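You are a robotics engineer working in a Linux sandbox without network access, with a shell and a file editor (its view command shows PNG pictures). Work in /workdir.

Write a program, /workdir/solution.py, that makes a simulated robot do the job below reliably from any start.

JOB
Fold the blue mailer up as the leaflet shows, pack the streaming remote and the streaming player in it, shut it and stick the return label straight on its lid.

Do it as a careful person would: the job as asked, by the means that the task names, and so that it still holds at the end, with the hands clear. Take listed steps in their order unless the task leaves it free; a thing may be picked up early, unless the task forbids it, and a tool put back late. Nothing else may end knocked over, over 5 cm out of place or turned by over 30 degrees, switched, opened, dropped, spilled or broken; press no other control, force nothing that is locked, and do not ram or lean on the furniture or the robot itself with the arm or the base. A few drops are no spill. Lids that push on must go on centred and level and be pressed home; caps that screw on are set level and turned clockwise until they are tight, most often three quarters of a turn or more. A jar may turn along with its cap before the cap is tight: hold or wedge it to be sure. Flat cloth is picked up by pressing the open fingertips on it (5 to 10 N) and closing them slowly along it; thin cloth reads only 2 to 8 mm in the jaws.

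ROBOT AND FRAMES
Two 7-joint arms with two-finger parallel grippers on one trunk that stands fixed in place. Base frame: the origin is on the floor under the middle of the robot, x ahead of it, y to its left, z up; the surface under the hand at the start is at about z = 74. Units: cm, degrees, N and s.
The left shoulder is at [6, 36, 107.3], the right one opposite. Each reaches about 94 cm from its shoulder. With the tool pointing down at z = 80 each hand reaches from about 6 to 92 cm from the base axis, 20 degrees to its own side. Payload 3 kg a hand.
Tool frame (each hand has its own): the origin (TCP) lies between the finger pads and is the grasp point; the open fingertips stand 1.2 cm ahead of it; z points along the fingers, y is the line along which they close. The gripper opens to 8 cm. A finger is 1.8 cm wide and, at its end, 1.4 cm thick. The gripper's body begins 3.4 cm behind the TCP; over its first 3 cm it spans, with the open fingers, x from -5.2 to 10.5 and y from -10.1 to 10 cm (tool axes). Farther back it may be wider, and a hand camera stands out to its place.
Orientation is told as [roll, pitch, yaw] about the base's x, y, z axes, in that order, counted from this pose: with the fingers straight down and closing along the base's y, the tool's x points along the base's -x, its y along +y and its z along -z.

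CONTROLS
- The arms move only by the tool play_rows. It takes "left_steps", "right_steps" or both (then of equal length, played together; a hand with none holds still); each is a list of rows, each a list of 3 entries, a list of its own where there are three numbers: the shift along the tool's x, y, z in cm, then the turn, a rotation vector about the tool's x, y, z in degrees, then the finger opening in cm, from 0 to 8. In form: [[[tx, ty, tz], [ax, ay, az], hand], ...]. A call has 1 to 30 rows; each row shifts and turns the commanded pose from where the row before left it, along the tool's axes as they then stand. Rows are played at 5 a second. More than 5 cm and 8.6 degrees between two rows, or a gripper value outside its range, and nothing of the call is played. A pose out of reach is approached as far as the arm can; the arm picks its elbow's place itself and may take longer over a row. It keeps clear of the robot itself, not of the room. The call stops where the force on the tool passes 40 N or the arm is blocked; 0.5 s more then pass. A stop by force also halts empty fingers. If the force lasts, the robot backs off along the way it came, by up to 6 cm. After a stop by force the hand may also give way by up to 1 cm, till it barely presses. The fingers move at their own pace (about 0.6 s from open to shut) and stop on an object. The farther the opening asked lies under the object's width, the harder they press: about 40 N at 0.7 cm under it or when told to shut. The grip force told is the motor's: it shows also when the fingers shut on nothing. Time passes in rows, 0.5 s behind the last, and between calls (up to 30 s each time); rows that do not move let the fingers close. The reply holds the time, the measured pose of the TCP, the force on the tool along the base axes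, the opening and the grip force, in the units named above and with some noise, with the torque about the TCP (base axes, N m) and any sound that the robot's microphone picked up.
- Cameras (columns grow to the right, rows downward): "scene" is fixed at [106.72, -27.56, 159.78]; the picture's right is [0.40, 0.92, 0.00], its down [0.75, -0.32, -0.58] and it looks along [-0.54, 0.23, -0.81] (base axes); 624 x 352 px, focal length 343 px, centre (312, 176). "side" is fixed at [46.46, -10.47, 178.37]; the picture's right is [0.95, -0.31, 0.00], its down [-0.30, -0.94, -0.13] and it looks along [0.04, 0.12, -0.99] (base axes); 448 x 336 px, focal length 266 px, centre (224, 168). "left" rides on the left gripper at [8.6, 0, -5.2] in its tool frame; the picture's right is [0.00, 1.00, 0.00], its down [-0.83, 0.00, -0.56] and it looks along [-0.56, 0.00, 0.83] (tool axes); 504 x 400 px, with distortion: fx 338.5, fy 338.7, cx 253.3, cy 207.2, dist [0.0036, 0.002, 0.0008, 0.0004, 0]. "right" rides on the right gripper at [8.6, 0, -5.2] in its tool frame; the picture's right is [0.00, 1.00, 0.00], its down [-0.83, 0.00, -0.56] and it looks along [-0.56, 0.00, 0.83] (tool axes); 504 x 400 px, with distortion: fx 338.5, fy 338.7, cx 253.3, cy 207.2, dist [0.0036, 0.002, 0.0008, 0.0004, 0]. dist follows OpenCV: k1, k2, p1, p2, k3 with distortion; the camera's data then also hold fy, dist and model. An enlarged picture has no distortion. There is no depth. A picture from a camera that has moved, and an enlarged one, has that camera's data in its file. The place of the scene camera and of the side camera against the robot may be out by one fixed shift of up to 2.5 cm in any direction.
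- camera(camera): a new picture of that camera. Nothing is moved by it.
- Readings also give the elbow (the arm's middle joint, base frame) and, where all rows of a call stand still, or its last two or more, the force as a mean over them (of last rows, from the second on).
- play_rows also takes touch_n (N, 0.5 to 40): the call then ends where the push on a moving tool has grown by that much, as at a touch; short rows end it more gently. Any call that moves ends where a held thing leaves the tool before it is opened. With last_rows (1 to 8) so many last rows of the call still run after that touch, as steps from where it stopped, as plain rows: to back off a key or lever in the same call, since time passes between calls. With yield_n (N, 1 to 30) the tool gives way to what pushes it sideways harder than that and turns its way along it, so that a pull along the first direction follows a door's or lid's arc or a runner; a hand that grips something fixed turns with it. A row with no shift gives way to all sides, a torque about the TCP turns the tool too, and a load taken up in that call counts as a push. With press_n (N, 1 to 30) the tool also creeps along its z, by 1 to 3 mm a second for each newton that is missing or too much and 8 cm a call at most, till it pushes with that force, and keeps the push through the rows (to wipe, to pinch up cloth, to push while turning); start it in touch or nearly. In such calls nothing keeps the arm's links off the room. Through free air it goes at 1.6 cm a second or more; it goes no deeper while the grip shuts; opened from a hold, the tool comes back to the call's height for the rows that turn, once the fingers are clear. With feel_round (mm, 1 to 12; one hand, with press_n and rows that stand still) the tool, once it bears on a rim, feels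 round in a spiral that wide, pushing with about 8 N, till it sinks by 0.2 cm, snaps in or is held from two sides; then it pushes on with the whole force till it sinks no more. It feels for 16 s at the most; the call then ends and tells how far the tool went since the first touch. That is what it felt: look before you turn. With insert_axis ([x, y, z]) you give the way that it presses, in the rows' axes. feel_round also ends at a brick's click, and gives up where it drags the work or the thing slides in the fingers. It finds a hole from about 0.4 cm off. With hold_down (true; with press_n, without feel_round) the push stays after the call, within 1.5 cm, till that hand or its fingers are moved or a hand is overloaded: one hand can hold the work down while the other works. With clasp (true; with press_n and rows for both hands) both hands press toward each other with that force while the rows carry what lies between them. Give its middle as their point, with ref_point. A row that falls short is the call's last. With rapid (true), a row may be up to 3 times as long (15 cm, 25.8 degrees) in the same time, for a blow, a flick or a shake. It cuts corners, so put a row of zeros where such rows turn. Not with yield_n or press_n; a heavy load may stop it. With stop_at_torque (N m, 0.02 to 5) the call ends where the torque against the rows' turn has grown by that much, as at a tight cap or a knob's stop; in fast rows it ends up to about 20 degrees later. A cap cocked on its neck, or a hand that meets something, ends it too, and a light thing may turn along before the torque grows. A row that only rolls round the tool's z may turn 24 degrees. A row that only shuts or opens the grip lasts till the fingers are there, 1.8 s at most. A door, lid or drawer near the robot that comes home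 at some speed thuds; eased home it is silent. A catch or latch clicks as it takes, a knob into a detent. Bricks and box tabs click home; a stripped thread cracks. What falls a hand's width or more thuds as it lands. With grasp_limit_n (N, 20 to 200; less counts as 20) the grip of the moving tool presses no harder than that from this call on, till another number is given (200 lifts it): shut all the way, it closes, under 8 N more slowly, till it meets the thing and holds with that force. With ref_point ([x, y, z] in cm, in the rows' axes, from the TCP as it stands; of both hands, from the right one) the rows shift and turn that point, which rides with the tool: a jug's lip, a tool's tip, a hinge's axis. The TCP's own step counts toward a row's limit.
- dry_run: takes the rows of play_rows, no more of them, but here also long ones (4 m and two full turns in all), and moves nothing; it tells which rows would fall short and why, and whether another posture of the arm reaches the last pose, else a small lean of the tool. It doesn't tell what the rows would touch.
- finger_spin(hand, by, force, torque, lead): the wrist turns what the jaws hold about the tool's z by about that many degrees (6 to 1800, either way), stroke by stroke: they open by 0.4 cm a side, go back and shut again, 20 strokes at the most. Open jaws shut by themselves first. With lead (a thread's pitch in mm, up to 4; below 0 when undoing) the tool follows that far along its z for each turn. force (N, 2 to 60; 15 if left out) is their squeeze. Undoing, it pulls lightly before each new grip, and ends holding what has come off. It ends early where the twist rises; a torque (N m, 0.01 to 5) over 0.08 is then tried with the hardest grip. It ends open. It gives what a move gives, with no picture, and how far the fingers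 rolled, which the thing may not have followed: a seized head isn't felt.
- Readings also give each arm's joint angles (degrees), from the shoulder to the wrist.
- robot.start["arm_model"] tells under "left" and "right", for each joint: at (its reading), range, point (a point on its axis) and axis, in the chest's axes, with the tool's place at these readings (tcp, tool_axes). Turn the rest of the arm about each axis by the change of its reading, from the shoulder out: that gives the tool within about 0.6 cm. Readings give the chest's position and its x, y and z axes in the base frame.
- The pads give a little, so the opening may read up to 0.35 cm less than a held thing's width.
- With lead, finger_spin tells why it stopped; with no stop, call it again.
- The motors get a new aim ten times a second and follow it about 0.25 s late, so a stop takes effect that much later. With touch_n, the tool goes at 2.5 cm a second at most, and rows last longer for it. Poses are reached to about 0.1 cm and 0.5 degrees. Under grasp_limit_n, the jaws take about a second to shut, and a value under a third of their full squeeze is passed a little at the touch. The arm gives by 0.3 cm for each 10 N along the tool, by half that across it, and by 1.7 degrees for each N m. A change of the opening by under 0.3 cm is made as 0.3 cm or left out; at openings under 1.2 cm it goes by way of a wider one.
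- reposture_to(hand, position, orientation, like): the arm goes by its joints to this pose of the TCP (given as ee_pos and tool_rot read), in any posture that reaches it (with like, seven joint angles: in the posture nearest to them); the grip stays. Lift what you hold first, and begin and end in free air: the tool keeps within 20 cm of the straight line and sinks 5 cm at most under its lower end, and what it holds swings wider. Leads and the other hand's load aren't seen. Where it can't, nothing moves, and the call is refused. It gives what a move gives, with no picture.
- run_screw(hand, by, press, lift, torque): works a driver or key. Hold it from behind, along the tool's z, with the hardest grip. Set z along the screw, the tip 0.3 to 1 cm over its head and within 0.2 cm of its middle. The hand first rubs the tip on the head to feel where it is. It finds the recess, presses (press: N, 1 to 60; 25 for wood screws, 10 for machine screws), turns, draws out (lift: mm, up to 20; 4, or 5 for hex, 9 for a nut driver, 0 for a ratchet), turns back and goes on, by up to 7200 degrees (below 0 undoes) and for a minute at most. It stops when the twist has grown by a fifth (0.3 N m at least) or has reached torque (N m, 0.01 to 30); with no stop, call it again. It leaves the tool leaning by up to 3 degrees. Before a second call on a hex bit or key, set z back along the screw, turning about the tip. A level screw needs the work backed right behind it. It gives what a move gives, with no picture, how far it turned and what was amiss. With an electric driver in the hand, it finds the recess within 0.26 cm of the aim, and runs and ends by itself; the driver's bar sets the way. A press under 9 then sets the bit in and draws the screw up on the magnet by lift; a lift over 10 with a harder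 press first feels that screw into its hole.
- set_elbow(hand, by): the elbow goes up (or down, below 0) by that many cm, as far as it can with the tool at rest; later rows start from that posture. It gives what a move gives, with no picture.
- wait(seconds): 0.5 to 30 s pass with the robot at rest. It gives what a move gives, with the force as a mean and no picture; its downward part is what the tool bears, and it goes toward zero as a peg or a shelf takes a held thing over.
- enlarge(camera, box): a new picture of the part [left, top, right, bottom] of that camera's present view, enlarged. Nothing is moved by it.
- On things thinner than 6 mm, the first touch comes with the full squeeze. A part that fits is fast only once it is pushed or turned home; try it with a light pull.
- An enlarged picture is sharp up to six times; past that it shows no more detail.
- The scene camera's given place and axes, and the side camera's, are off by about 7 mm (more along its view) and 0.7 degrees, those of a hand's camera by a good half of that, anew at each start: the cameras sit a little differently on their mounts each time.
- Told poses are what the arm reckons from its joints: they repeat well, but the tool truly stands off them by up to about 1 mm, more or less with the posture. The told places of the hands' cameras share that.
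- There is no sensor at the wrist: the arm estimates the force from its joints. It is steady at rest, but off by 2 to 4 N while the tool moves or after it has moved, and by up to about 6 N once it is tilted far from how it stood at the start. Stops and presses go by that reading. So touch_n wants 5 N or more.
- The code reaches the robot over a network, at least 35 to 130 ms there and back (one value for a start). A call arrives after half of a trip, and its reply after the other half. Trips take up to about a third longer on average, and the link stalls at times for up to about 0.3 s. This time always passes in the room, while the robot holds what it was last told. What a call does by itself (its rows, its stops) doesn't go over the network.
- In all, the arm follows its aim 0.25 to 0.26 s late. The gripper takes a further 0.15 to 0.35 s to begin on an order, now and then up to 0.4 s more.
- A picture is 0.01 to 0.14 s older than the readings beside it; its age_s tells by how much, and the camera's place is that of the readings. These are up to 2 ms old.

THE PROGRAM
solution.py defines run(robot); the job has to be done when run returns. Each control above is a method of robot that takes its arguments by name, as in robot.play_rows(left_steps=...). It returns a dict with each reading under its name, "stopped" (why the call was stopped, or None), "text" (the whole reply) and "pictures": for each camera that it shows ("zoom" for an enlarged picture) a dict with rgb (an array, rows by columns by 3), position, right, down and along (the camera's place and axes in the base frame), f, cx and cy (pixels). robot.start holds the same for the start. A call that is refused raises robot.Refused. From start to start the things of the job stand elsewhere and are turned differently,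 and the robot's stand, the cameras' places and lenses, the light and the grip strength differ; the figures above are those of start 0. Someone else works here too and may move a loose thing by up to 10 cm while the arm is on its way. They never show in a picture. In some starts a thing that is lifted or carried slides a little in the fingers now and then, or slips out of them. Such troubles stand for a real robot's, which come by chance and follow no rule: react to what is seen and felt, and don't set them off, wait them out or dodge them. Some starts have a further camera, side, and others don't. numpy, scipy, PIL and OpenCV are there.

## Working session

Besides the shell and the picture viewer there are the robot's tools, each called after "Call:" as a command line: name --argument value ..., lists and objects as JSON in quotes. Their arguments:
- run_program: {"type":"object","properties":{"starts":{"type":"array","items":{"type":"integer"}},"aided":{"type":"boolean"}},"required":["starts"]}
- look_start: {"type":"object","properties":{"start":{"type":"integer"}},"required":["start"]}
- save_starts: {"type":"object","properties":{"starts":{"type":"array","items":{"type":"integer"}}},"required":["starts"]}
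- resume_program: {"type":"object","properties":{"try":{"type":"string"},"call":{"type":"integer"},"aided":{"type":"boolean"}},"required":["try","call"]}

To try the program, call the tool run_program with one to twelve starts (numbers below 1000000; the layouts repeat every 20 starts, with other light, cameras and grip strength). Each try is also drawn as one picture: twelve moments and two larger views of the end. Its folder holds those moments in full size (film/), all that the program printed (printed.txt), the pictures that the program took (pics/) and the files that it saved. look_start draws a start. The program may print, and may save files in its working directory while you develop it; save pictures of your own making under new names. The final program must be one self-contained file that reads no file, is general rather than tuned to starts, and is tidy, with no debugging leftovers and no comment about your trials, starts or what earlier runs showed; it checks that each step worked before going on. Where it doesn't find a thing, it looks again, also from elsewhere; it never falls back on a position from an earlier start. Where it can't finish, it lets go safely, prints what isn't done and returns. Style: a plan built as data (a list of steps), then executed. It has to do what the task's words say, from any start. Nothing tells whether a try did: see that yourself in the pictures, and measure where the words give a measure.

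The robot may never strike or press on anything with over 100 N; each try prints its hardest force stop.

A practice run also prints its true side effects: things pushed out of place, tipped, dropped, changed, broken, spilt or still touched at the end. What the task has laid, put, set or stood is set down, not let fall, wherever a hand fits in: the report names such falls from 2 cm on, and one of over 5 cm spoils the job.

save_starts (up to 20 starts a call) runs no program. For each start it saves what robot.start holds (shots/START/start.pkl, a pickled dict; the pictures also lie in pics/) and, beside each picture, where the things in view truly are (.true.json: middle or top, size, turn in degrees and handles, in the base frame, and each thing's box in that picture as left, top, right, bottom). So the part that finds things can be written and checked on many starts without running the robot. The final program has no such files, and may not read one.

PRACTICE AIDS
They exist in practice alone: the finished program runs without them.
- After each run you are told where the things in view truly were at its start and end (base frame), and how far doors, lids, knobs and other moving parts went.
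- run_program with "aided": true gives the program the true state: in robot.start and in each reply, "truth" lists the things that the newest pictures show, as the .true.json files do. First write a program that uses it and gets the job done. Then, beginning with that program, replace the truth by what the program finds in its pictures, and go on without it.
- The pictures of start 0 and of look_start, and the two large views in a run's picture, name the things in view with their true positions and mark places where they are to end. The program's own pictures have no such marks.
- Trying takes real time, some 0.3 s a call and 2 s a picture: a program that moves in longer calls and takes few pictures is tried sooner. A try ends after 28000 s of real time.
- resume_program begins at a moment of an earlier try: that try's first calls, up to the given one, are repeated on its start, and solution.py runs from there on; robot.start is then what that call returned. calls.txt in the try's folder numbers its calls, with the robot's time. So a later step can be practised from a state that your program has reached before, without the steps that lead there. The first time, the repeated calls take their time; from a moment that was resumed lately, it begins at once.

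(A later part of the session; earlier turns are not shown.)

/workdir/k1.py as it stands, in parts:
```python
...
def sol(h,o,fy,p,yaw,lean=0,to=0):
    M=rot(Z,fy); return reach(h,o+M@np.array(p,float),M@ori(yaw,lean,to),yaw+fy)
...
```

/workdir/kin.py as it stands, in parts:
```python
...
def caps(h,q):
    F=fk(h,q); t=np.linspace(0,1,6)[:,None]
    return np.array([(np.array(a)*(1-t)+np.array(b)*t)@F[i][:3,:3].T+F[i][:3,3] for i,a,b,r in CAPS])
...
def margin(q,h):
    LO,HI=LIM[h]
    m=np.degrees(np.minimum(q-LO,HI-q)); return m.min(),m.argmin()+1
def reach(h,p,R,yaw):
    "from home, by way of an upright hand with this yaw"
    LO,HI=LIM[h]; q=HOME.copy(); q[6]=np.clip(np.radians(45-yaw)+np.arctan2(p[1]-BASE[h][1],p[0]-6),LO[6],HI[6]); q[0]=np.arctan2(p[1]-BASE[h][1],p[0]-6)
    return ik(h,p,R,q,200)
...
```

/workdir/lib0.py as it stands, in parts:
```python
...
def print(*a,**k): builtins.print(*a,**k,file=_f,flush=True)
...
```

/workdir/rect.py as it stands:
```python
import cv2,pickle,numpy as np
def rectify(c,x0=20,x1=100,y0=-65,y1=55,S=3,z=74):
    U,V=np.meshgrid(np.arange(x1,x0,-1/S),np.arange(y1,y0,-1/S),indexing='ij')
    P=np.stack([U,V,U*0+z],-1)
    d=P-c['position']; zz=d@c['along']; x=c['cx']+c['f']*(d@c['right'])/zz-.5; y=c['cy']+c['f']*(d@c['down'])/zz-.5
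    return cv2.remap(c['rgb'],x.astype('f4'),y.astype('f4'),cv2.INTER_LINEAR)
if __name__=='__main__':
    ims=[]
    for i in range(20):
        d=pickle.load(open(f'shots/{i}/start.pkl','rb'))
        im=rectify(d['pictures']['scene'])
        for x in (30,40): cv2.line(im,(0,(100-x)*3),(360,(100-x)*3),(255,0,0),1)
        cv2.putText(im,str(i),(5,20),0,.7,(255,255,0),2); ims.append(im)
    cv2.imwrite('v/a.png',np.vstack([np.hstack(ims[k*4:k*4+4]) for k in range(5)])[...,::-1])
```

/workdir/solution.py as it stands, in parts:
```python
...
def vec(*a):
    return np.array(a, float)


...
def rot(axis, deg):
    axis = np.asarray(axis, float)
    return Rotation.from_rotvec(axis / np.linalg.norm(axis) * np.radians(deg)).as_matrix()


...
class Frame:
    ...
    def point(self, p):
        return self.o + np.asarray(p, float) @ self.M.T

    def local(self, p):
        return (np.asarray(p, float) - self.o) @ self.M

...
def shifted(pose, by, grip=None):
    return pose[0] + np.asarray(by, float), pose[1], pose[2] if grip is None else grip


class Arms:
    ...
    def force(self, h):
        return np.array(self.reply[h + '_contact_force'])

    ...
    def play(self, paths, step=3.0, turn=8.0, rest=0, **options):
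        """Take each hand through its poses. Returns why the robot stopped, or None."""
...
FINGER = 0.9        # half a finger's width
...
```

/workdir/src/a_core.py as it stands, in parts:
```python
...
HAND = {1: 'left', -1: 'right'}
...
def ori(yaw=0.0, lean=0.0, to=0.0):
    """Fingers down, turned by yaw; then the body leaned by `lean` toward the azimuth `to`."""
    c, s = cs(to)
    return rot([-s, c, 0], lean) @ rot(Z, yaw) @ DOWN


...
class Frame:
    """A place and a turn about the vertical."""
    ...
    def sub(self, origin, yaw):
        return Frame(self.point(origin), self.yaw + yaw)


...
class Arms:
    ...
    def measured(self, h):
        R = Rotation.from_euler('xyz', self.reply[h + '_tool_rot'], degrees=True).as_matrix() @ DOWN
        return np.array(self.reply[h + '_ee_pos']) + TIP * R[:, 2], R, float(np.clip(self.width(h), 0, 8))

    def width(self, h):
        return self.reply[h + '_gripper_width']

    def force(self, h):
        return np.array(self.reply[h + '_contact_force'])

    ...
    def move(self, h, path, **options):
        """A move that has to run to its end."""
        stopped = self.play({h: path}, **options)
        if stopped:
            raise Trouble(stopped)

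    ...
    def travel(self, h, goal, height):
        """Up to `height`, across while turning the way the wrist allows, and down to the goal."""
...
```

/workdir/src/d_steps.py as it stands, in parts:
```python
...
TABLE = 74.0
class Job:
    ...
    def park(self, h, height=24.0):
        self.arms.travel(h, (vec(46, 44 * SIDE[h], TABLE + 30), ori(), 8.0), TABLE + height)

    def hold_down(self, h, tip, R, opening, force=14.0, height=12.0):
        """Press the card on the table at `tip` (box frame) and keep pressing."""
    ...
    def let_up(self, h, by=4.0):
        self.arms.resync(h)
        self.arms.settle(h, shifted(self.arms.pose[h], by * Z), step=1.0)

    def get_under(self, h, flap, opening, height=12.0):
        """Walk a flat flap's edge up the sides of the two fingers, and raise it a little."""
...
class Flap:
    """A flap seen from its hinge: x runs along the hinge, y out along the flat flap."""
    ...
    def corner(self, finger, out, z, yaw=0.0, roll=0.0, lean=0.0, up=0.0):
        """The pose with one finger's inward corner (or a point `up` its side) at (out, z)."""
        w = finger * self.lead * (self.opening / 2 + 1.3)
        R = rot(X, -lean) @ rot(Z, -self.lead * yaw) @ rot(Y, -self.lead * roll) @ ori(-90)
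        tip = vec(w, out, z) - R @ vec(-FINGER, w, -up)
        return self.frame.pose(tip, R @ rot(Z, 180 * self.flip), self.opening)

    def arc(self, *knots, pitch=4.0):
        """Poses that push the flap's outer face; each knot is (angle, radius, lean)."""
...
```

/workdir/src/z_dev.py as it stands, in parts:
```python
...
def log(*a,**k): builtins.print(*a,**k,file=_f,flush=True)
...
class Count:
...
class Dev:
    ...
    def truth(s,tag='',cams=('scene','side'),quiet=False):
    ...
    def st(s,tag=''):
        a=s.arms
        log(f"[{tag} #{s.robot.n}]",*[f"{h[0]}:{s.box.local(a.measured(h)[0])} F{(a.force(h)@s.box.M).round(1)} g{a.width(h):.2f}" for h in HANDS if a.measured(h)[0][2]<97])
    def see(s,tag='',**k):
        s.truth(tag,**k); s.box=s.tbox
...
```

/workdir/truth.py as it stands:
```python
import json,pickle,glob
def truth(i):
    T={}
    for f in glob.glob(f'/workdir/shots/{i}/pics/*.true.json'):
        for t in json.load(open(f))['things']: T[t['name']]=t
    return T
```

```bash
cd /workdir/src && cat > y_run.py <<'EOF'


def run(robot):
    robot=Count(robot)
    J=type('J',(Job,Dev),{})(robot); arms=J.arms
    J.see('start')
    s=1; h,o=HAND[s],HAND[-s]
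    J.park(h)
    C=('side',)
    for u,F,push,g in ((3.4,17,.3,3),(3.4,17,.15,3),(4.4,14,.3,3),(4.4,14,.15,3),(7,14,.3,3),(7,14,.15,3)):
        J.see(quiet=True); log('====',u,F,push,g)
        J.hold_down(o,(u,-s*0.5),ori(180*s,27,0),5.0,F,height=3); J.see('held')
        flap=Flap(J.box.sub((-5.41,s*4.7,0),90),5.8,lead=-s); flap.opening=g; reach=5.8
        roll, inward = np.degrees(1 / (g + 2.6)), reach - push
        arms.travel(h, flap.corner(1, reach + 0.6, 1.0, 5), TABLE + 3)
        arms.move(h, flap.corner(1, reach + 0.6, 0.1, 5), step=0.15, rest=2)
        arms.move(h, flap.corner(1, inward, 0.1, 5), step=0.15); J.st('pushed')
        arms.move(h,[flap.corner(1, inward - 0.15 * f, 0.1 + f, 5, roll * f) for f in (0.25, 0.5, 0.75, 1)]); J.truth('up',C)
        arms.move(h,[flap.corner(1, inward - 0.15, 1.1, a, roll) for a in (2.5, 0)]+ [flap.corner(-1, inward - 0.15, 0.12, -a, roll) for a in (2.5, 5, 8)]); J.st('swap'); J.truth('swap',C)
        for ff in ((.1,.2),(.3,.4)):
            arms.move(h,[flap.corner(-1, np.sqrt(reach ** 2 - (1+2.4*f)**2 * 0.8) - push-.15, 1+2.4*f, -8 * (1 - f), roll * (1 - f), 28 * f, 0.9) for f in ff]); J.st(ff); J.truth(ff,C)
            if J.A['F']>8: break
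        arms.move(h,flap.corner(1,reach+2,2,5),step=.5); J.let_up(o,2)
EOF
../mk
```

```text
(no output)
```

Call:
run_program --starts '[12]' --aided true

```text
start 12: the program crashed; ended at 46 s after 36 calls; force stops 1, the hardest at 40 N; side effects: rp box is still touched; picture: runs/031_start12/film.png
truly, at the start (base frame, cm): blue mailer middle [55.3, -5.3, 74.1], turned -87.0 degrees; streaming remote middle [47.3, 25.4, 74.8], turned -68.0 degrees; blue mailer inside top [55.7, -5.3, 74.3], turned -87.0 degrees; streaming player middle [65.1, 24.0, 74.8], turned -109.0 degrees; return label middle [59.4, -44.0, 81.5], turned -78.0 degrees; blue mailer right inner wall middle [56.2, -24.1, 74.1], turned to 0.0 degrees (shut 90.0, open 0.0); blue mailer right wall top middle [56.1, -20.9, 74.1], turned to 0.0 degrees (shut 90.0, open 0.0); blue mailer right outer wall middle [55.9, -17.6, 74.1], turned to -0.0 degrees (shut 90.0, open 0.0); blue mailer right front ear middle [47.7, -17.1, 74.1], turned to -0.0 degrees (shut 90.0, open 0.0); blue mailer right back ear middle [64.1, -16.3, 74.1], turned to 0.0 degrees (shut 90.0, open 0.0); label feeder middle [63.4, -43.1, 77.7], turned -78.0 degrees; blue mailer front wall middle [47.0, -5.8, 74.1], turned to 0.0 degrees (shut 90.0, open 0.0); blue mailer right lid wing middle [72.4, -14.8, 74.1], turned to 0.0 degrees (shut 90.0, open 0.0); blue mailer left inner wall middle [54.3, 13.5, 74.1], turned to 0.0 degrees (shut 90.0, open 0.0); blue mailer back wall middle [63.6, -4.9, 74.1], turned to -0.0 degrees (shut 90.0, open 0.0); blue mailer left wall top middle [54.5, 10.2, 74.1], turned to 0.0 degrees (shut 90.0, open 0.0)
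truly, at the end (base frame, cm): blue mailer middle [55.5, -5.2, 74.1], turned -89.0 degrees; streaming remote middle [47.3, 25.4, 74.8], turned -68.0 degrees; blue mailer inside top [55.9, -5.2, 74.3], turned -89.0 degrees; streaming player middle [65.1, 24.0, 74.8], turned -109.0 degrees; return label middle [59.4, -44.0, 81.5], turned -78.0 degrees; blue mailer back wall middle [63.9, -5.1, 74.1], turned to -0.0 degrees (shut 90.0, open 0.0); blue mailer front wall middle [47.2, -5.4, 74.2], turned to 0.0 degrees (shut 90.0, open 0.0); blue mailer left front ear middle [47.1, 6.0, 74.2], turned to -0.0 degrees (shut 90.0, open 0.0); blue mailer right back ear middle [64.0, -16.4, 74.2], turned to 0.0 degrees (shut 90.0, open 0.0); blue mailer right outer wall middle [55.8, -17.5, 74.2], turned to 0.1 degrees (shut 90.0, open 0.0); blue mailer left back ear middle [63.5, 6.3, 74.2], turned to 0.0 degrees (shut 90.0, open 0.0); blue mailer lid middle [72.1, -4.9, 74.2], turned to 0.0 degrees (shut 90.0, open 0.0); blue mailer left outer wall middle [55.3, 7.1, 74.2], turned to 0.0 degrees (shut 90.0, open 0.0); blue mailer right lid wing middle [72.3, -15.2, 74.2], turned to 0.0 degrees (shut 90.0, open 0.0); blue mailer right front ear middle [47.5, -16.7, 74.2], turned to -0.0 degrees (shut 90.0, open 0.0); blue mailer left wall top middle [55.2, 10.4, 74.2], turned to -0.0 degrees (shut 90.0, open 0.0)
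truly, parts that move: blue mailer right inner wall turns from 90 (shut) to 0 (open) degrees: 0 at the start, 0 to 0 on the way, 0 at the end; blue mailer right wall top turns from 90 (shut) to 0 (open) degrees: 0 at the start, 0 to 0 on the way, -0 at the end; blue mailer right outer wall turns from 90 (shut) to 0 (open) degrees: -0 at the start, -0 to 0.1 on the way, 0.1 at the end; blue mailer right front ear turns from 90 (shut) to 0 (open) degrees: -0 at the start, -0 to -0 on the way, -0 at the end; blue mailer right back ear turns from 90 (shut) to 0 (open) degrees: 0 at the start, 0 to 0 on the way, 0 at the end; blue mailer front wall turns from 90 (shut) to 0 (open) degrees: 0 at the start, 0 to 6.2 on the way, 0 at the end; blue mailer right lid wing turns from 90 (shut) to 0 (open) degrees: 0 at the start, 0 to 0 on the way, 0 at the end; blue mailer left inner wall turns from 90 (shut) to 0 (open) degrees: 0 at the start, 0 to 0 on the way, 0 at the end
Traceback (most recent call last):
  File "solution.py", line 320, in run
    arms.move(h,[flap.corner(1, inward - 0.15, 1.1, a, roll) for a in (2.5, 0)]+ [flap.corner(-1, inward - 0.15, 0.12, -a, roll) for a in (2.5, 5, 8)]); J.st('swap'); J.truth('swap',C)
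    ~~~~~~~~~^^^^^^^^^^^^^^^^^^^^^^^^^^^^^^^^^^^^^^^^^^^^^^^^^^^^^^^^^^^^^^^^^^^^^^^^^^^^^^^^^^^^^^^^^^^^^^^^^^^^^^^^^^^^^^^^^^^^^^^^^^^^^^^^^^^^^^^^^^
  File "solution.py", line 128, in move
    raise Trouble(stopped)
<run_path>.Trouble: stopped in row 3 (right hand): the force on the tool passed its limit at 40 N (the readings are from after the stop); the commanded pose is now the measured one
```

```bash
cd /workdir; ./lg 130
```

```text
/workdir/runs/031_start12
  <start #2>  | box [55.31 -5.35] 2.8 z 74.1 tilt 0
==== 3.4 17 0.3 3
  <held #10>  | box [55.3  -5.34] 3.0 z 74.1 tilt 0
[pushed #13] l:[-12.35   4.59   0.11] F[-6.6  1.9  2.5] g2.97 r:[ 3.32 -0.47  0.67] F[ 3.8 -2.4 17. ] g4.99
  <up #15>  | box [55.38 -5.28] 2.7 z 74.1 tilt 0
[swap #16] l:[-12.18   4.99   0.6 ] F[-7.  -1.7  1.1] g2.97 r:[ 3.43 -0.4   0.66] F[ 5.9 -1.3 15.5] g5.02
  <swap #17>  | box [55.5  -5.24] 1.8 z 74.1 tilt 0
[(0.1, 0.2) #18] l:[-11.68   4.74   0.89] F[-0.8 -1.2  1.3] g3.01 r:[ 3.42 -0.44  0.66] F[ 6.1 -0.1 15.4] g4.99
  <(0.1, 0.2) #19>  | box [55.52 -5.24] 1.5 z 74.1 tilt 0
[(0.3, 0.4) #20] l:[-11.36   4.83   1.2 ] F[-0.  -2.2 -0.1] g3.01 r:[ 3.42 -0.44  0.65] F[ 5.7 -0.5 15.7] g4.99
  <(0.3, 0.4) #21>  | box [55.52 -5.24] 1.5 z 74.1 tilt 0
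==== 3.4 17 0.15 3
  <held #30>  | box [55.48 -5.26] 1.5 z 74.1 tilt 0
[pushed #33] l:[-12.39   4.61   0.09] F[-3.4 -0.2  1.3] g2.99 r:[ 3.39 -0.43  0.67] F[ 2.6  0.4 18.4] g4.99
  <up #35> F=6 | box [55.48 -5.24] 1.5 z 74.2 tilt 1
  STOP@36 stopped in row 3 (right hand): the force on the tool passed its limit at 40 N (the readings are from after the
```

```bash
cd /workdir; grep -il "drag" runs/*/solution.py runs/*/log.txt | head; cd src && cat > y_run.py <<'EOF'


def run(robot):
    robot=Count(robot)
    J=type('J',(Job,Dev),{})(robot); arms=J.arms
    J.see('start'); h='left'; J.park('right')
    for F,lean,d,turn in ((0,0,(-1.5,0),0),(3,0,(-1.5,0),0),(6,0,(-1.5,0),0),(10,0,(-1.5,0),0),(3,0,(0,0),-8),(6,0,(0,0),8),(6,20,(-1.5,0),0),(6,20,(1.5,0),0)):
        J.see(quiet=True); log('====',F,lean,d,turn); b=J.box
        R=ori(0,lean,180); low=abs(R[2,0])*FINGER
        pose=b.pose(vec(2,0,.4+low),R,7.0)
        arms.travel(h,shifted(pose,1.0*Z),TABLE+2); f0=arms.force(h)
        arms.move(h,pose,step=.15,rest=1)
        pose=shifted(pose,-(.12+F*.04)*Z); arms.move(h,pose,step=.1,rest=3); J.st('pressed'); log('   df',(arms.force(h)-f0).round(1))
        stop=arms.play({h:(pose[0]+b.M@vec(*d,0),rot(Z,turn)@pose[1],7.0)},step=.25,turn=1.5,rest=1); J.st('dragged')
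        J.let_up(h,1.2); J.truth(cams=('scene',)); log('   moved',b.local(J.tbox.point((2,0,0)))-[2,0,0],round(J.tbox.yaw-b.yaw,1))
EOF
../mk
```

```text
runs/011_start12/solution.py
runs/017_start12/solution.py
runs/018_start12/solution.py
runs/011_start12/log.txt
runs/017_start12/log.txt
runs/018_start12/log.txt
```

Call:
run_program --starts '[12]' --aided true

```text
start 12: the program ran to its end; ended at 81 s after 67 calls; force stops 0; side effects: none; picture: runs/032_start12/film.png
truly, at the start (base frame, cm): blue mailer middle [55.3, -5.3, 74.1], turned -87.0 degrees; streaming remote middle [47.3, 25.4, 74.8], turned -68.0 degrees; blue mailer inside top [55.7, -5.3, 74.3], turned -87.0 degrees; streaming player middle [65.1, 24.0, 74.8], turned -109.0 degrees; return label middle [59.4, -44.0, 81.5], turned -78.0 degrees; blue mailer right inner wall middle [56.2, -24.1, 74.1], turned to 0.0 degrees (shut 90.0, open 0.0); blue mailer right wall top middle [56.1, -20.9, 74.1], turned to 0.0 degrees (shut 90.0, open 0.0); blue mailer right outer wall middle [55.9, -17.6, 74.1], turned to -0.0 degrees (shut 90.0, open 0.0); blue mailer right front ear middle [47.7, -17.1, 74.1], turned to -0.0 degrees (shut 90.0, open 0.0); blue mailer right back ear middle [64.1, -16.3, 74.1], turned to 0.0 degrees (shut 90.0, open 0.0); label feeder middle [63.4, -43.1, 77.7], turned -78.0 degrees; blue mailer front wall middle [47.0, -5.8, 74.1], turned to 0.0 degrees (shut 90.0, open 0.0); blue mailer right lid wing middle [72.4, -14.8, 74.1], turned to 0.0 degrees (shut 90.0, open 0.0); blue mailer left inner wall middle [54.3, 13.5, 74.1], turned to 0.0 degrees (shut 90.0, open 0.0); blue mailer back wall middle [63.6, -4.9, 74.1], turned to -0.0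 degrees (shut 90.0, open 0.0); blue mailer left wall top middle [54.5, 10.2, 74.1], turned to 0.0 degrees (shut 90.0, open 0.0)
truly, at the end (base frame, cm): blue mailer middle [51.4, -5.8, 74.2], turned -87.0 degrees; streaming remote middle [47.3, 25.4, 74.8], turned -68.0 degrees; blue mailer inside top [51.8, -5.7, 74.3], turned -87.0 degrees; streaming player middle [65.1, 24.0, 74.8], turned -109.0 degrees; return label middle [59.4, -44.0, 81.5], turned -78.0 degrees; blue mailer back wall middle [59.7, -5.4, 74.2], turned to -0.0 degrees (shut 90.0, open 0.0); blue mailer front wall middle [43.1, -6.1, 74.2], turned to 0.0 degrees (shut 90.0, open 0.0); blue mailer left outer wall middle [50.8, 6.5, 74.2], turned to 0.0 degrees (shut 90.0, open 0.0); blue mailer right outer wall middle [51.9, -18.0, 74.2], turned to 0.0 degrees (shut 90.0, open 0.0); blue mailer left back ear middle [59.1, 6.0, 74.2], turned to 0.0 degrees (shut 90.0, open 0.0); blue mailer right back ear middle [60.1, -16.8, 74.2], turned to 0.0 degrees (shut 90.0, open 0.0); blue mailer lid middle [67.9, -5.0, 74.1], turned to 0.0 degrees (shut 90.0, open 0.0); blue mailer left front ear middle [42.7, 5.2, 74.2], turned to 0.0 degrees (shut 90.0, open 0.0); blue mailer right front ear middle [43.7, -17.5, 74.2], turned to 0.0 degrees (shut 90.0, open 0.0); blue mailer left wall top middle [50.7, 9.8, 74.2], turned to -0.0 degrees (shut 90.0, open 0.0); blue mailer right wall top middle [52.1, -21.3, 74.2], turned to -0.0 degrees (shut 90.0, open 0.0)
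truly, parts that move: blue mailer right inner wall turns from 90 (shut) to 0 (open) degrees: 0 at the start, 0 to 0 on the way, 0 at the end; blue mailer right wall top turns from 90 (shut) to 0 (open) degrees: 0 at the start, 0 to 0 on the way, -0 at the end; blue mailer right outer wall turns from 90 (shut) to 0 (open) degrees: -0 at the start, -0 to -0 on the way, 0 at the end; blue mailer right front ear turns from 90 (shut) to 0 (open) degrees: -0 at the start, -0 to -0 on the way, 0 at the end; blue mailer right back ear turns from 90 (shut) to 0 (open) degrees: 0 at the start, 0 to 0 on the way, 0 at the end; blue mailer front wall turns from 90 (shut) to 0 (open) degrees: 0 at the start, 0 to 0 on the way, 0 at the end; blue mailer right lid wing turns from 90 (shut) to 0 (open) degrees: 0 at the start, 0 to 0 on the way, 0 at the end; blue mailer left inner wall turns from 90 (shut) to 0 (open) degrees: 0 at the start, 0 to 0 on the way, 0 at the end
```

```bash
cd /workdir; ./lg 130
```

```text
/workdir/runs/032_start12
  <start #2>  | box [55.31 -5.35] 2.8 z 74.1 tilt 0
==== 0 0 (-1.5, 0) 0
[pressed #8] l:[2.03 0.02 0.34] F[ 0.1 -0.3  2.8] g7.11
   df [0.6 0.2 2.7]
[dragged #9] l:[0.53 0.01 0.33] F[ 1.5 -0.1  4. ] g7.11
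  < #11>  | box [54.52 -5.4 ] 2.9 z 74.2 tilt 0
   moved [-0.77 -0.06  0.  ] -0.1
==== 3 0 (-1.5, 0) 0
[pressed #16] l:[ 2.02 -0.    0.34] F[-1.   1.3  4.7] g7.11
   df [-1.3  0.9  4.3]
[dragged #17] l:[ 0.58 -0.03  0.32] F[1.  0.7 4.4] g7.11
  < #19>  | box [53.66 -5.5 ] 2.9 z 74.2 tilt 0
   moved [-0.86 -0.06  0.  ] 0.0
==== 6 0 (-1.5, 0) 0
[pressed #24] l:[ 2.07 -0.05  0.33] F[-1.6  1.6  7.7] g7.13
   df [-2.6  2.1  7. ]
[dragged #25] l:[0.77 0.02 0.35] F[2.8 0.2 6.1] g7.11
  < #27>  | box [52.7 -5.5] 3.1 z 74.2 tilt 0
   moved [-0.96  0.06  0.  ] 0.2
==== 10 0 (-1.5, 0) 0
[pressed #32] l:[ 2.02 -0.09  0.33] F[-1.7  1.4  9.6] g7.08
   df [-2.   0.7  9.5]
[dragged #33] l:[ 0.7  -0.09  0.36] F[3.2 0.7 8.4] g7.08
  < #35>  | box [51.42 -5.6 ] 2.9 z 74.1 tilt 0
   moved [-1.28 -0.04  0.  ] -0.2
==== 3 0 (0, 0) -8
[pressed #40] l:[ 1.97 -0.1   0.33] F[0.  0.8 5. ] g7.08
   df [-0.2  0.6  5.4]
[dragged #41] l:[ 2.06 -0.07  0.32] F[-1.2  0.1  5.9] g7.08
  < #43>  | box [51.48 -5.6 ] 2.1 z 74.1 tilt 0
   moved [ 0.06 -0.03  0.  ] -0.7
==== 6 0 (0, 0) 8
[pressed #48] l:[ 2.02 -0.01  0.36] F[-1.4  1.1  7.1] g7.13
   df [-1.4  1.6  5.8]
[dragged #49] l:[ 2.02 -0.02  0.36] F[ 0.9 -0.3  7.5] g7.08
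  < #51>  | box [51.32 -5.58] 2.7 z 74.1 tilt 0
   moved [-0.16  0.05  0.  ] 0.6
==== 6 20 (-1.5, 0) 0
[pressed #56] l:[ 2.06 -0.02  0.63] F[-1.9  1.3  5. ] g7.11
   df [-1.3  1.5  4.9]
[dragged #57] l:[ 0.66 -0.12  0.64] F[0.4 0.2 6.1] g7.11
  < #59>  | box [50.18 -5.74] 2.7 z 74.1 tilt 0
   moved [-1.15 -0.11  0.  ] -0.0
==== 6 20 (1.5, 0) 0
[pressed #64] l:[1.94 0.06 0.61] F[-2.8  0.8  6.7] g7.11
   df [-0.5  0.6  7.1]
[dragged #65] l:[3.35 0.01 0.62] F[-4.7 -0.5  7.1] g7.11
  < #67>  | box [51.4  -5.76] 2.5 z 74.2 tilt 0
   moved [ 1.22 -0.09  0.  ] -0.2
```

```bash
cd /workdir/src && cat > y_run.py <<'EOF'


def run(robot):
    robot=Count(robot)
    J=type('J',(Job,Dev),{})(robot); arms=J.arms
    J.see('start')
    s=1; h,o=HAND[s],HAND[-s]
    J.park(h)
    C=('side',)
    def hold():
        R=ori(180*s,27,0); pose=J.box.pose(vec(3.2,-.5,.4+.41),R,5.0)
        arms.travel(o,shifted(pose,1.0*Z),TABLE+2); arms.move(o,shifted(pose,-.8*Z),step=.15,rest=2)
    hold(); J.st('hold')
    for z,push,lean,yaw,n in ((.1,.15,0,5,4),(.02,.15,0,5,4),(.18,.15,0,5,4),(.1,.25,0,5,4),(.02,.25,0,5,4),(.1,.25,3,5,4),(.1,.25,-3,5,4),(.1,.25,0,2,4),(.1,.25,0,10,4),(.1,.25,0,5,12),(.1,.25,0,5,1),(.1,.15,0,5,12),(.1,.08,0,5,4)):
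        J.see(quiet=True); g=3
        flap=Flap(J.box.sub((-5.41,s*4.7,0),90),5.8,lead=-s); flap.opening=g; reach=5.8
        roll, inward = np.degrees(1 / (g + 2.6)), reach - push
        zz=z+max(0,lean)*.031
        try:
            arms.travel(h, flap.corner(1, reach + 0.6, 1.0, yaw,0,lean), TABLE + 1)
            arms.move(h, flap.corner(1, reach + 0.6, zz, yaw,0,lean), step=0.15, rest=2)
            arms.move(h, flap.corner(1, reach + 0.25, zz, yaw,0,lean), step=0.15,rest=2); f0=arms.force(h)
            arms.move(h, flap.corner(1, inward, zz, yaw,0,lean), step=0.15,rest=2); f1=arms.force(h)
            arms.move(h,[flap.corner(1, inward - 0.08 * f, zz + .8*f, yaw, .8*roll * f,lean) for f in np.arange(1,n+1)/n]); f2=arms.force(h); J.truth('up',C,quiet=True)
            log((z,push,lean,yaw,n),'push',((f1-f0)@J.box.M).round(1),'up',((f2-f0)@J.box.M).round(1),'F',J.A['F'],'B',J.A['B'],'hold',arms.force(o).round(0))
        except Trouble:
            J.let_up(o,1); arms.move(h,flap.corner(1,reach+1.5,1.5,5),step=.5); J.see(quiet=True); hold()
        arms.move(h,flap.corner(1,reach+1.5,1.5,5),step=.5)
EOF
../mk
```

```text
(no output)
```

Call:
run_program --starts '[12]' --aided true

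```text
start 12: the program crashed; ended at 129 s after 104 calls; force stops 1, the hardest at 40 N; side effects: rp box is still touched; picture: runs/033_start12/film.png
truly, at the start (base frame, cm): blue mailer middle [55.3, -5.3, 74.1], turned -87.0 degrees; streaming remote middle [47.3, 25.4, 74.8], turned -68.0 degrees; blue mailer inside top [55.7, -5.3, 74.3], turned -87.0 degrees; streaming player middle [65.1, 24.0, 74.8], turned -109.0 degrees; return label middle [59.4, -44.0, 81.5], turned -78.0 degrees; blue mailer right inner wall middle [56.2, -24.1, 74.1], turned to 0.0 degrees (shut 90.0, open 0.0); blue mailer right wall top middle [56.1, -20.9, 74.1], turned to 0.0 degrees (shut 90.0, open 0.0); blue mailer right outer wall middle [55.9, -17.6, 74.1], turned to -0.0 degrees (shut 90.0, open 0.0); blue mailer right front ear middle [47.7, -17.1, 74.1], turned to -0.0 degrees (shut 90.0, open 0.0); blue mailer right back ear middle [64.1, -16.3, 74.1], turned to 0.0 degrees (shut 90.0, open 0.0); label feeder middle [63.4, -43.1, 77.7], turned -78.0 degrees; blue mailer front wall middle [47.0, -5.8, 74.1], turned to 0.0 degrees (shut 90.0, open 0.0); blue mailer right lid wing middle [72.4, -14.8, 74.1], turned to 0.0 degrees (shut 90.0, open 0.0); blue mailer left inner wall middle [54.3, 13.5, 74.1], turned to 0.0 degrees (shut 90.0, open 0.0); blue mailer back wall middle [63.6, -4.9, 74.1], turned to -0.0 degrees (shut 90.0, open 0.0); blue mailer left wall top middle [54.5, 10.2, 74.1], turned to 0.0 degrees (shut 90.0, open 0.0)
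truly, at the end (base frame, cm): blue mailer middle [55.7, -5.3, 74.1], turned -88.0 degrees; streaming remote middle [47.3, 25.4, 74.8], turned -68.0 degrees; blue mailer inside top [56.1, -5.3, 74.3], turned -88.0 degrees; streaming player middle [65.1, 24.0, 74.8], turned -109.0 degrees; return label middle [59.4, -44.0, 81.5], turned -78.0 degrees; blue mailer back wall middle [64.1, -5.0, 74.1], turned to 0.0 degrees (shut 90.0, open 0.0); blue mailer front wall middle [47.4, -5.5, 74.2], turned to 0.6 degrees (shut 90.0, open 0.0); blue mailer left front ear middle [47.1, 5.8, 74.2], turned to -0.0 degrees (shut 90.0, open 0.0); blue mailer right back ear middle [64.3, -16.4, 74.2], turned to 0.0 degrees (shut 90.0, open 0.0); blue mailer right outer wall middle [56.1, -17.6, 74.2], turned to 0.0 degrees (shut 90.0, open 0.0); blue mailer left back ear middle [63.5, 6.4, 74.2], turned to 0.0 degrees (shut 90.0, open 0.0); blue mailer lid middle [72.2, -4.7, 74.2], turned to 0.2 degrees (shut 90.0, open 0.0); blue mailer left outer wall middle [55.3, 7.0, 74.2], turned to 0.1 degrees (shut 90.0, open 0.0); blue mailer right front ear middle [47.9, -16.9, 74.2], turned to -0.0 degrees (shut 90.0, open 0.0); blue mailer right lid wing middle [72.6, -15.1, 74.2], turned to 0.0 degrees (shut 90.0, open 0.0); blue mailer left wall top middle [55.2, 10.3, 74.2], turned to -0.0 degrees (shut 90.0, open 0.0)
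truly, parts that move: blue mailer right inner wall turns from 90 (shut) to 0 (open) degrees: 0 at the start, 0 to 0 on the way, 0 at the end; blue mailer right wall top turns from 90 (shut) to 0 (open) degrees: 0 at the start, 0 to 0 on the way, -0 at the end; blue mailer right outer wall turns from 90 (shut) to 0 (open) degrees: -0 at the start, -0 to 0.2 on the way, 0 at the end; blue mailer right front ear turns from 90 (shut) to 0 (open) degrees: -0 at the start, -0 to -0 on the way, -0 at the end; blue mailer right back ear turns from 90 (shut) to 0 (open) degrees: 0 at the start, 0 to 0 on the way, 0 at the end; blue mailer front wall turns from 90 (shut) to 0 (open) degrees: 0 at the start, 0 to 5.1 on the way, 0.6 at the end; blue mailer right lid wing turns from 90 (shut) to 0 (open) degrees: 0 at the start, 0 to 0 on the way, 0 at the end; blue mailer left inner wall turns from 90 (shut) to 0 (open) degrees: 0 at the start, 0 to 0 on the way, 0 at the end
Traceback (most recent call last):
  File "solution.py", line 329, in run
    arms.move(h,flap.corner(1,reach+1.5,1.5,5),step=.5)
    ~~~~~~~~~^^^^^^^^^^^^^^^^^^^^^^^^^^^^^^^^^^^^^^^^^^
  File "solution.py", line 128, in move
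    raise Trouble(stopped)
<run_path>.Trouble: stopped in row 3 (right hand): the force on the tool passed its limit at 40 N (the readings are from after the stop); the commanded pose is now the measured one
```

```bash
cd /workdir; ./lg 130
```

```text
/workdir/runs/033_start12
  <start #2>  | box [55.31 -5.35] 2.8 z 74.1 tilt 0
[hold #5] r:[ 3.29 -0.5   0.67] F[-3.9 -0.5 13.9] g4.99
(0.1, 0.15, 0, 5, 4) push [-3.2 -0.   0.8] up [-3.6 -1.6 -1. ] F 4.5 B 0.8 hold [-2. -1. 13.]
(0.02, 0.15, 0, 5, 4) push [-2.4  0.3  1.1] up [-2.9  1.5 -1.4] F 4.6 B 1.2 hold [-1. -0. 13.]
(0.18, 0.15, 0, 5, 4) push [-4.4 -0.7  1.2] up [-5.8 -1.2 -1.8] F 4.5 B 0.3 hold [-0.  0. 12.]
(0.1, 0.25, 0, 5, 4) push [-5.5  2.7  1.8] up [-5.2 -0.7  1.9] F 4.7 B 1.2 hold [ 1.  0. 13.]
(0.02, 0.25, 0, 5, 4) push [-4.5 -1.2  1.5] up [-4.8  0.6  2.3] F 5.0 B 1.2 hold [ 2.  0. 13.]
(0.1, 0.25, 3, 5, 4) push [-4.5  1.5  1.1] up [-1.6 -1.   1. ] F 1.1 B 0.0 hold [ 1. -0. 13.]
(0.1, 0.25, -3, 5, 4) push [-6.  -0.6  1.1] up [-6.3 -0.4  0.4] F 5.1 B 1.1 hold [ 2.  1. 12.]
(0.1, 0.25, 0, 2, 4) push [-6.2 -0.3  0.7] up [-2.  -2.  -0.8] F 1.1 B -0.0 hold [ 3.  0. 12.]
(0.1, 0.25, 0, 10, 4) push [-3.9 -0.3  0. ] up [-4.8 -0.6 -0.5] F 5.0 B 1.0 hold [ 3.  1. 11.]
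(0.1, 0.25, 0, 5, 12) push [-5.9 -1.1  1.8] up [-7.2 -2.7  2.3] F 5.1 B 0.5 hold [ 4.  1. 11.]
(0.1, 0.25, 0, 5, 1) push [-4.5 -0.9  1.1] up [-5.3 -3.2  0.3] F 5.1 B 0.7 hold [ 3. -0. 12.]
  STOP@104 stopped in row 3 (right hand): the force on the tool passed its limit at 40 N (the readings are from after the
```

```bash
cd /workdir; cat > fake.py <<'EOF'
"plays rows through the offline arm model; reports reach, joint margins, arm gap, table clearance"
import numpy as np, kin
from scipy.spatial.transform import Rotation as Rot
D=np.diag([-1.,1,-1])
class Fake:
    Refused=RuntimeError
    def __init__(s,verbose=True):
        s.q={};s.p={};s.R={};s.g={}; s.tag=''; s.stats={}; s.verbose=verbose
        for h,y in (('left',44),('right',-44)):
            s.q[h],_=kin.reach(h,np.array([46,y,104.]),D,0); s.p[h]=np.array([46,y,105.2]); s.R[h]=D; s.g[h]=8.
        s.start=s.reply()
    def reply(s):
        r={'stopped':None,'text':'','t':0}
        for h in s.q:
            r[h+'_ee_pos']=s.p[h].copy(); r[h+'_tool_rot']=Rot.from_matrix(s.R[h]@D).as_euler('xyz',degrees=True); r[h+'_gripper_width']=s.g[h]; r[h+'_contact_force']=np.zeros(3)
        return r
    def play_rows(s,**kw):
        H=[h for h in s.q if h+'_steps' in kw]
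        for k in range(len(kw[H[0]+'_steps'])):
            st=s.stats.setdefault(s.tag,dict(gap=(99,''),err=0,margin=(99,''),own=99,low=(99,'')))
            for h in H:
                t,a,g=kw[h+'_steps'][k]; assert np.linalg.norm(t)<=5 and np.linalg.norm(a)<=8.6 and 0<=g<=8,(t,a,g)
                s.p[h]=s.p[h]+s.R[h]@t; s.R[h]=s.R[h]@Rot.from_rotvec(a,degrees=True).as_matrix(); s.g[h]=g
                s.q[h],e=kin.ik(h,s.p[h]+1.2*s.R[h][:,2],s.R[h],s.q[h],4)
                F=kin.fk(h,s.q[h])[-1]; e=np.linalg.norm(F[:3,3]-s.p[h]-1.2*s.R[h][:,2])+np.degrees(Rot.from_matrix(F[:3,:3].T@s.R[h]).magnitude())/5
                m=kin.margin(s.q[h],h); st['err']=max(st['err'],e); st['margin']=min(st['margin'],(m[0],h[0]+str(m[1]))); st['own']=min(st['own'],kin.own(h,s.q[h]))
                z=kin.caps(h,s.q[h])[3:,:,2].min(1)-kin.RAD[3:]-74; st['low']=min(st['low'],(z.min(),kin.NAMES[3+z.argmin()]))
            st['gap']=min(st['gap'],kin.gap(s.q['left'],s.q['right']))
        return s.reply()
    def wait(s,**k): return s.reply()
    def report(s,only_bad=False):
        for t,a in s.stats.items():
            bad=a['gap'][0]<4.5 or a['err']>.3 or a['margin'][0]<4 or a['own']<3
            if bad or not only_bad: print(f"{'!!' if bad else '  '}{t:16s} gap{a['gap'][0]:5.1f} {a['gap'][1]:12s} err{a['err']:4.1f} margin{a['margin'][0]:4.0f} {a['margin'][1]} own{a['own']:4.0f} low{a['low'][0]:5.1f} {a['low'][1]}")
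        s.stats={}
def load(files=('a_core.py','d_steps.py')):
    G={}; exec(''.join(open('/workdir/src/'+f).read() for f in files),G)
    G['Job'].st=G['Job'].truth=lambda *a,**k:None
    return G
EOF
cat > f1.py <<'EOF'
from fake import *
globals().update(load())
for c in ((44,-7),(38,-10),(51,-15),(46,3)):
  print(c)
  for name,tip,R in (('vert',(0,0),ori(0)),('lean left',(0,3),ori(-90,25,90)),('lean left y0',(0,3),ori(0,20,90)),('lean back-left',(0,3),ori(-45,25,135))):
    f=Fake(); J=Job(f); J.box=Frame((*c,74),0); f.tag=name
    J.hold_down('left',tip,R,5.0)
    flap=Flap(J.box.sub((5.39,-1,0),-90),21.66,flip=True)
    J.get_under('right',flap,4.2)
    J.arms.move('right',flap.arc((8,20.8,28),(30,20.4,30),(45,20.2,35)))
    f.report()
EOF
time python3 f1.py
```

```text
(44, -7)
!!vert             gap  0.9 w6/fore2     err 0.7 margin  20 r2 own  22 low  3.9 hand2
!!lean left        gap  7.1 w6/fore2     err 0.7 margin  20 r2 own  19 low  2.5 cam
!!lean left y0     gap  5.7 w6/fore2     err 0.7 margin  20 r2 own  20 low  3.1 hand2
!!lean back-left   gap 11.3 w6/fore2     err 0.7 margin  15 l6 own  18 low  2.5 cam
(38, -10)
!!vert             gap  2.9 w6/fore2     err 0.0 margin  20 l4 own  21 low  3.9 hand2
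  lean left        gap  7.5 hand1/bulge  err 0.0 margin  17 l4 own  17 low  2.5 cam
  lean left y0     gap  6.4 w6/fore2     err 0.0 margin  18 l4 own  18 low  3.1 hand2
  lean back-left   gap 11.7 hand1/bulge  err 0.0 margin  12 l4 own  16 low  2.5 cam
(51, -15)
!!vert             gap -2.7 w6/fore2     err12.9 margin   3 r4 own  23 low  0.2 box
!!lean left        gap  5.3 w6/fore2     err12.9 margin   3 r4 own  23 low  0.2 box
!!lean left y0     gap  3.5 w6/fore2     err12.9 margin   3 r4 own  23 low  0.2 box
!!lean back-left   gap  8.1 knob/elb     err12.9 margin   3 r4 own  21 low  0.2 box
(46, 3)
!!vert             gap -1.5 w6/fore2     err21.0 margin   0 r4 own  22 low -1.5 box
!!lean left        gap  3.2 hand2/hand2  err21.0 margin   0 r4 own  19 low -1.5 box
!!lean left y0     gap  5.5 hand1/cam    err21.0 margin   0 r4 own  20 low -1.5 box
!!lean back-left   gap  8.6 box/cam      err21.0 margin   0 r4 own  16 low -1.5 box
real	0m5.206s
user	0m4.856s
sys	0m0.168s
```

View /workdir/runs/030_start12/film.png

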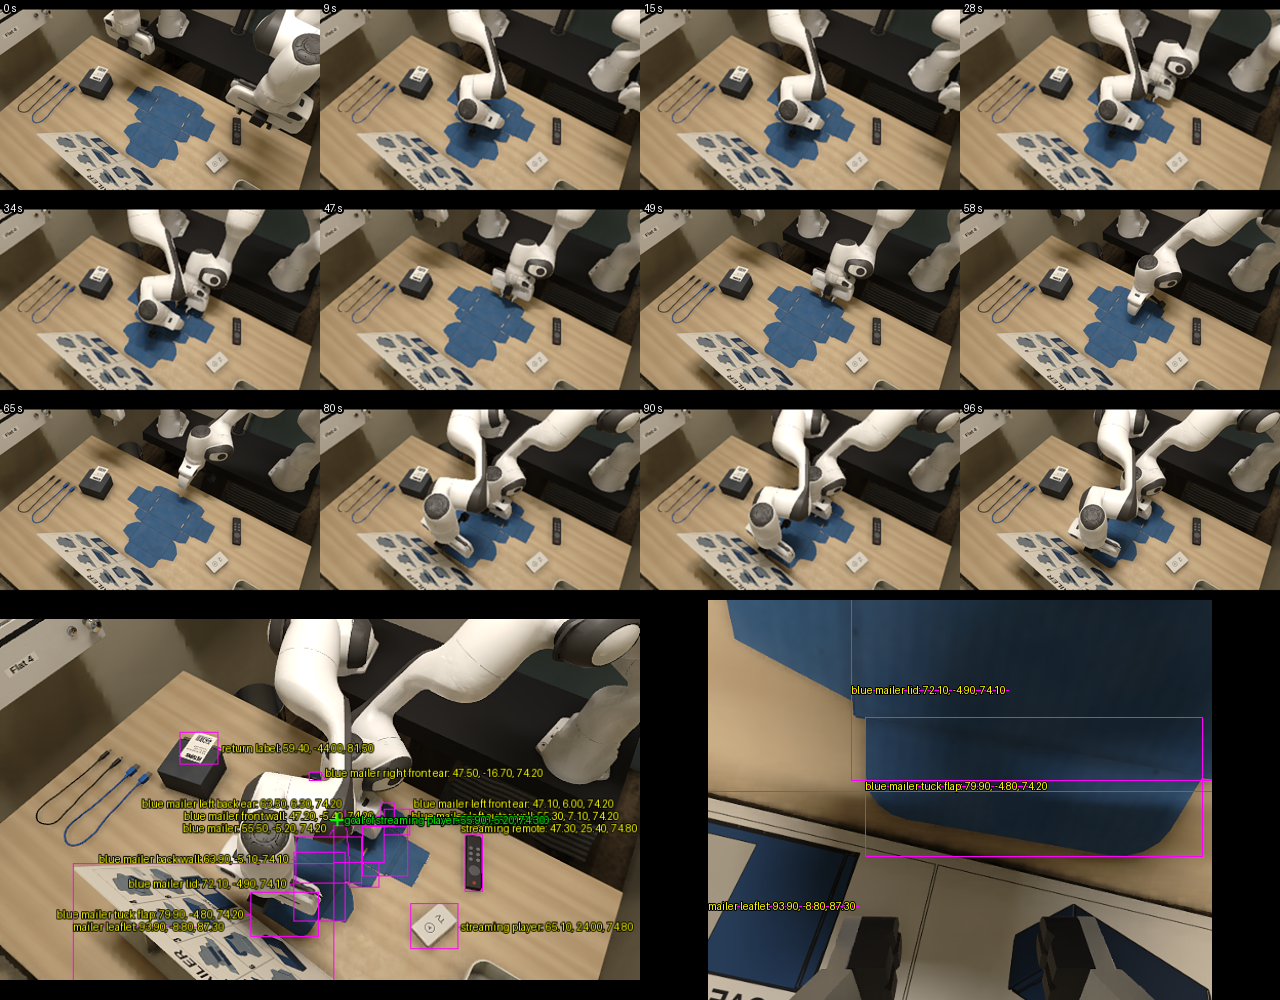

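```bash
cd /workdir; cat > f2.py <<'EOF'
from k1 import *
from truth import truth
import pickle
from rect import rectify
for lean in (-3,10,20,30,40):
    out=[]
    for dy in (10,20,30,36):
        for z in (1,12):
            x=60
            while x<95:
                q,e=sol('right',np.zeros(3),0,(x+1,-36+dy,74+z),0,lean,0)
                if e>.1 or margin(q,'right')[0]<8: break
                x+=1
            out.append(x)
    print(lean,out)
E={}
for i in range(20):
    d=pickle.load(open(f'shots/{i}/start.pkl','rb')); im=rectify(d['pictures']['scene'],20,60,-50,50,3).astype(float)
    t=(im[...,0]>110)&(im[...,0]>im[...,2]*1.15); p=t.mean(1); k=np.argmax(p[:-4]-p[4:]); E[i]=round(60-(k+2)/3,1)
print(E)
EOF
python3 f2.py
```

```text
-3 [86, 87, 84, 85, 81, 82, 78, 79]
10 [81, 82, 79, 80, 76, 77, 73, 74]
20 [77, 78, 75, 76, 72, 72, 69, 70]
30 [73, 73, 71, 72, 68, 68, 65, 66]
40 [69, 70, 67, 68, 64, 65, 61, 62]
{0: np.float64(39.3), 1: np.float64(30.7), 2: np.float64(33.0), 3: np.float64(40.3), 4: np.float64(42.0), 5: np.float64(41.0), 6: np.float64(47.0), 7: np.float64(40.0), 8: np.float64(38.0), 9: np.float64(33.7), 10: np.float64(26.3), 11: np.float64(29.3), 12: np.float64(36.0), 13: np.float64(36.0), 14: np.float64(40.7), 15: np.float64(35.3), 16: np.float64(29.0), 17: np.float64(24.3), 18: np.float64(41.7), 19: np.float64(42.7)}
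```

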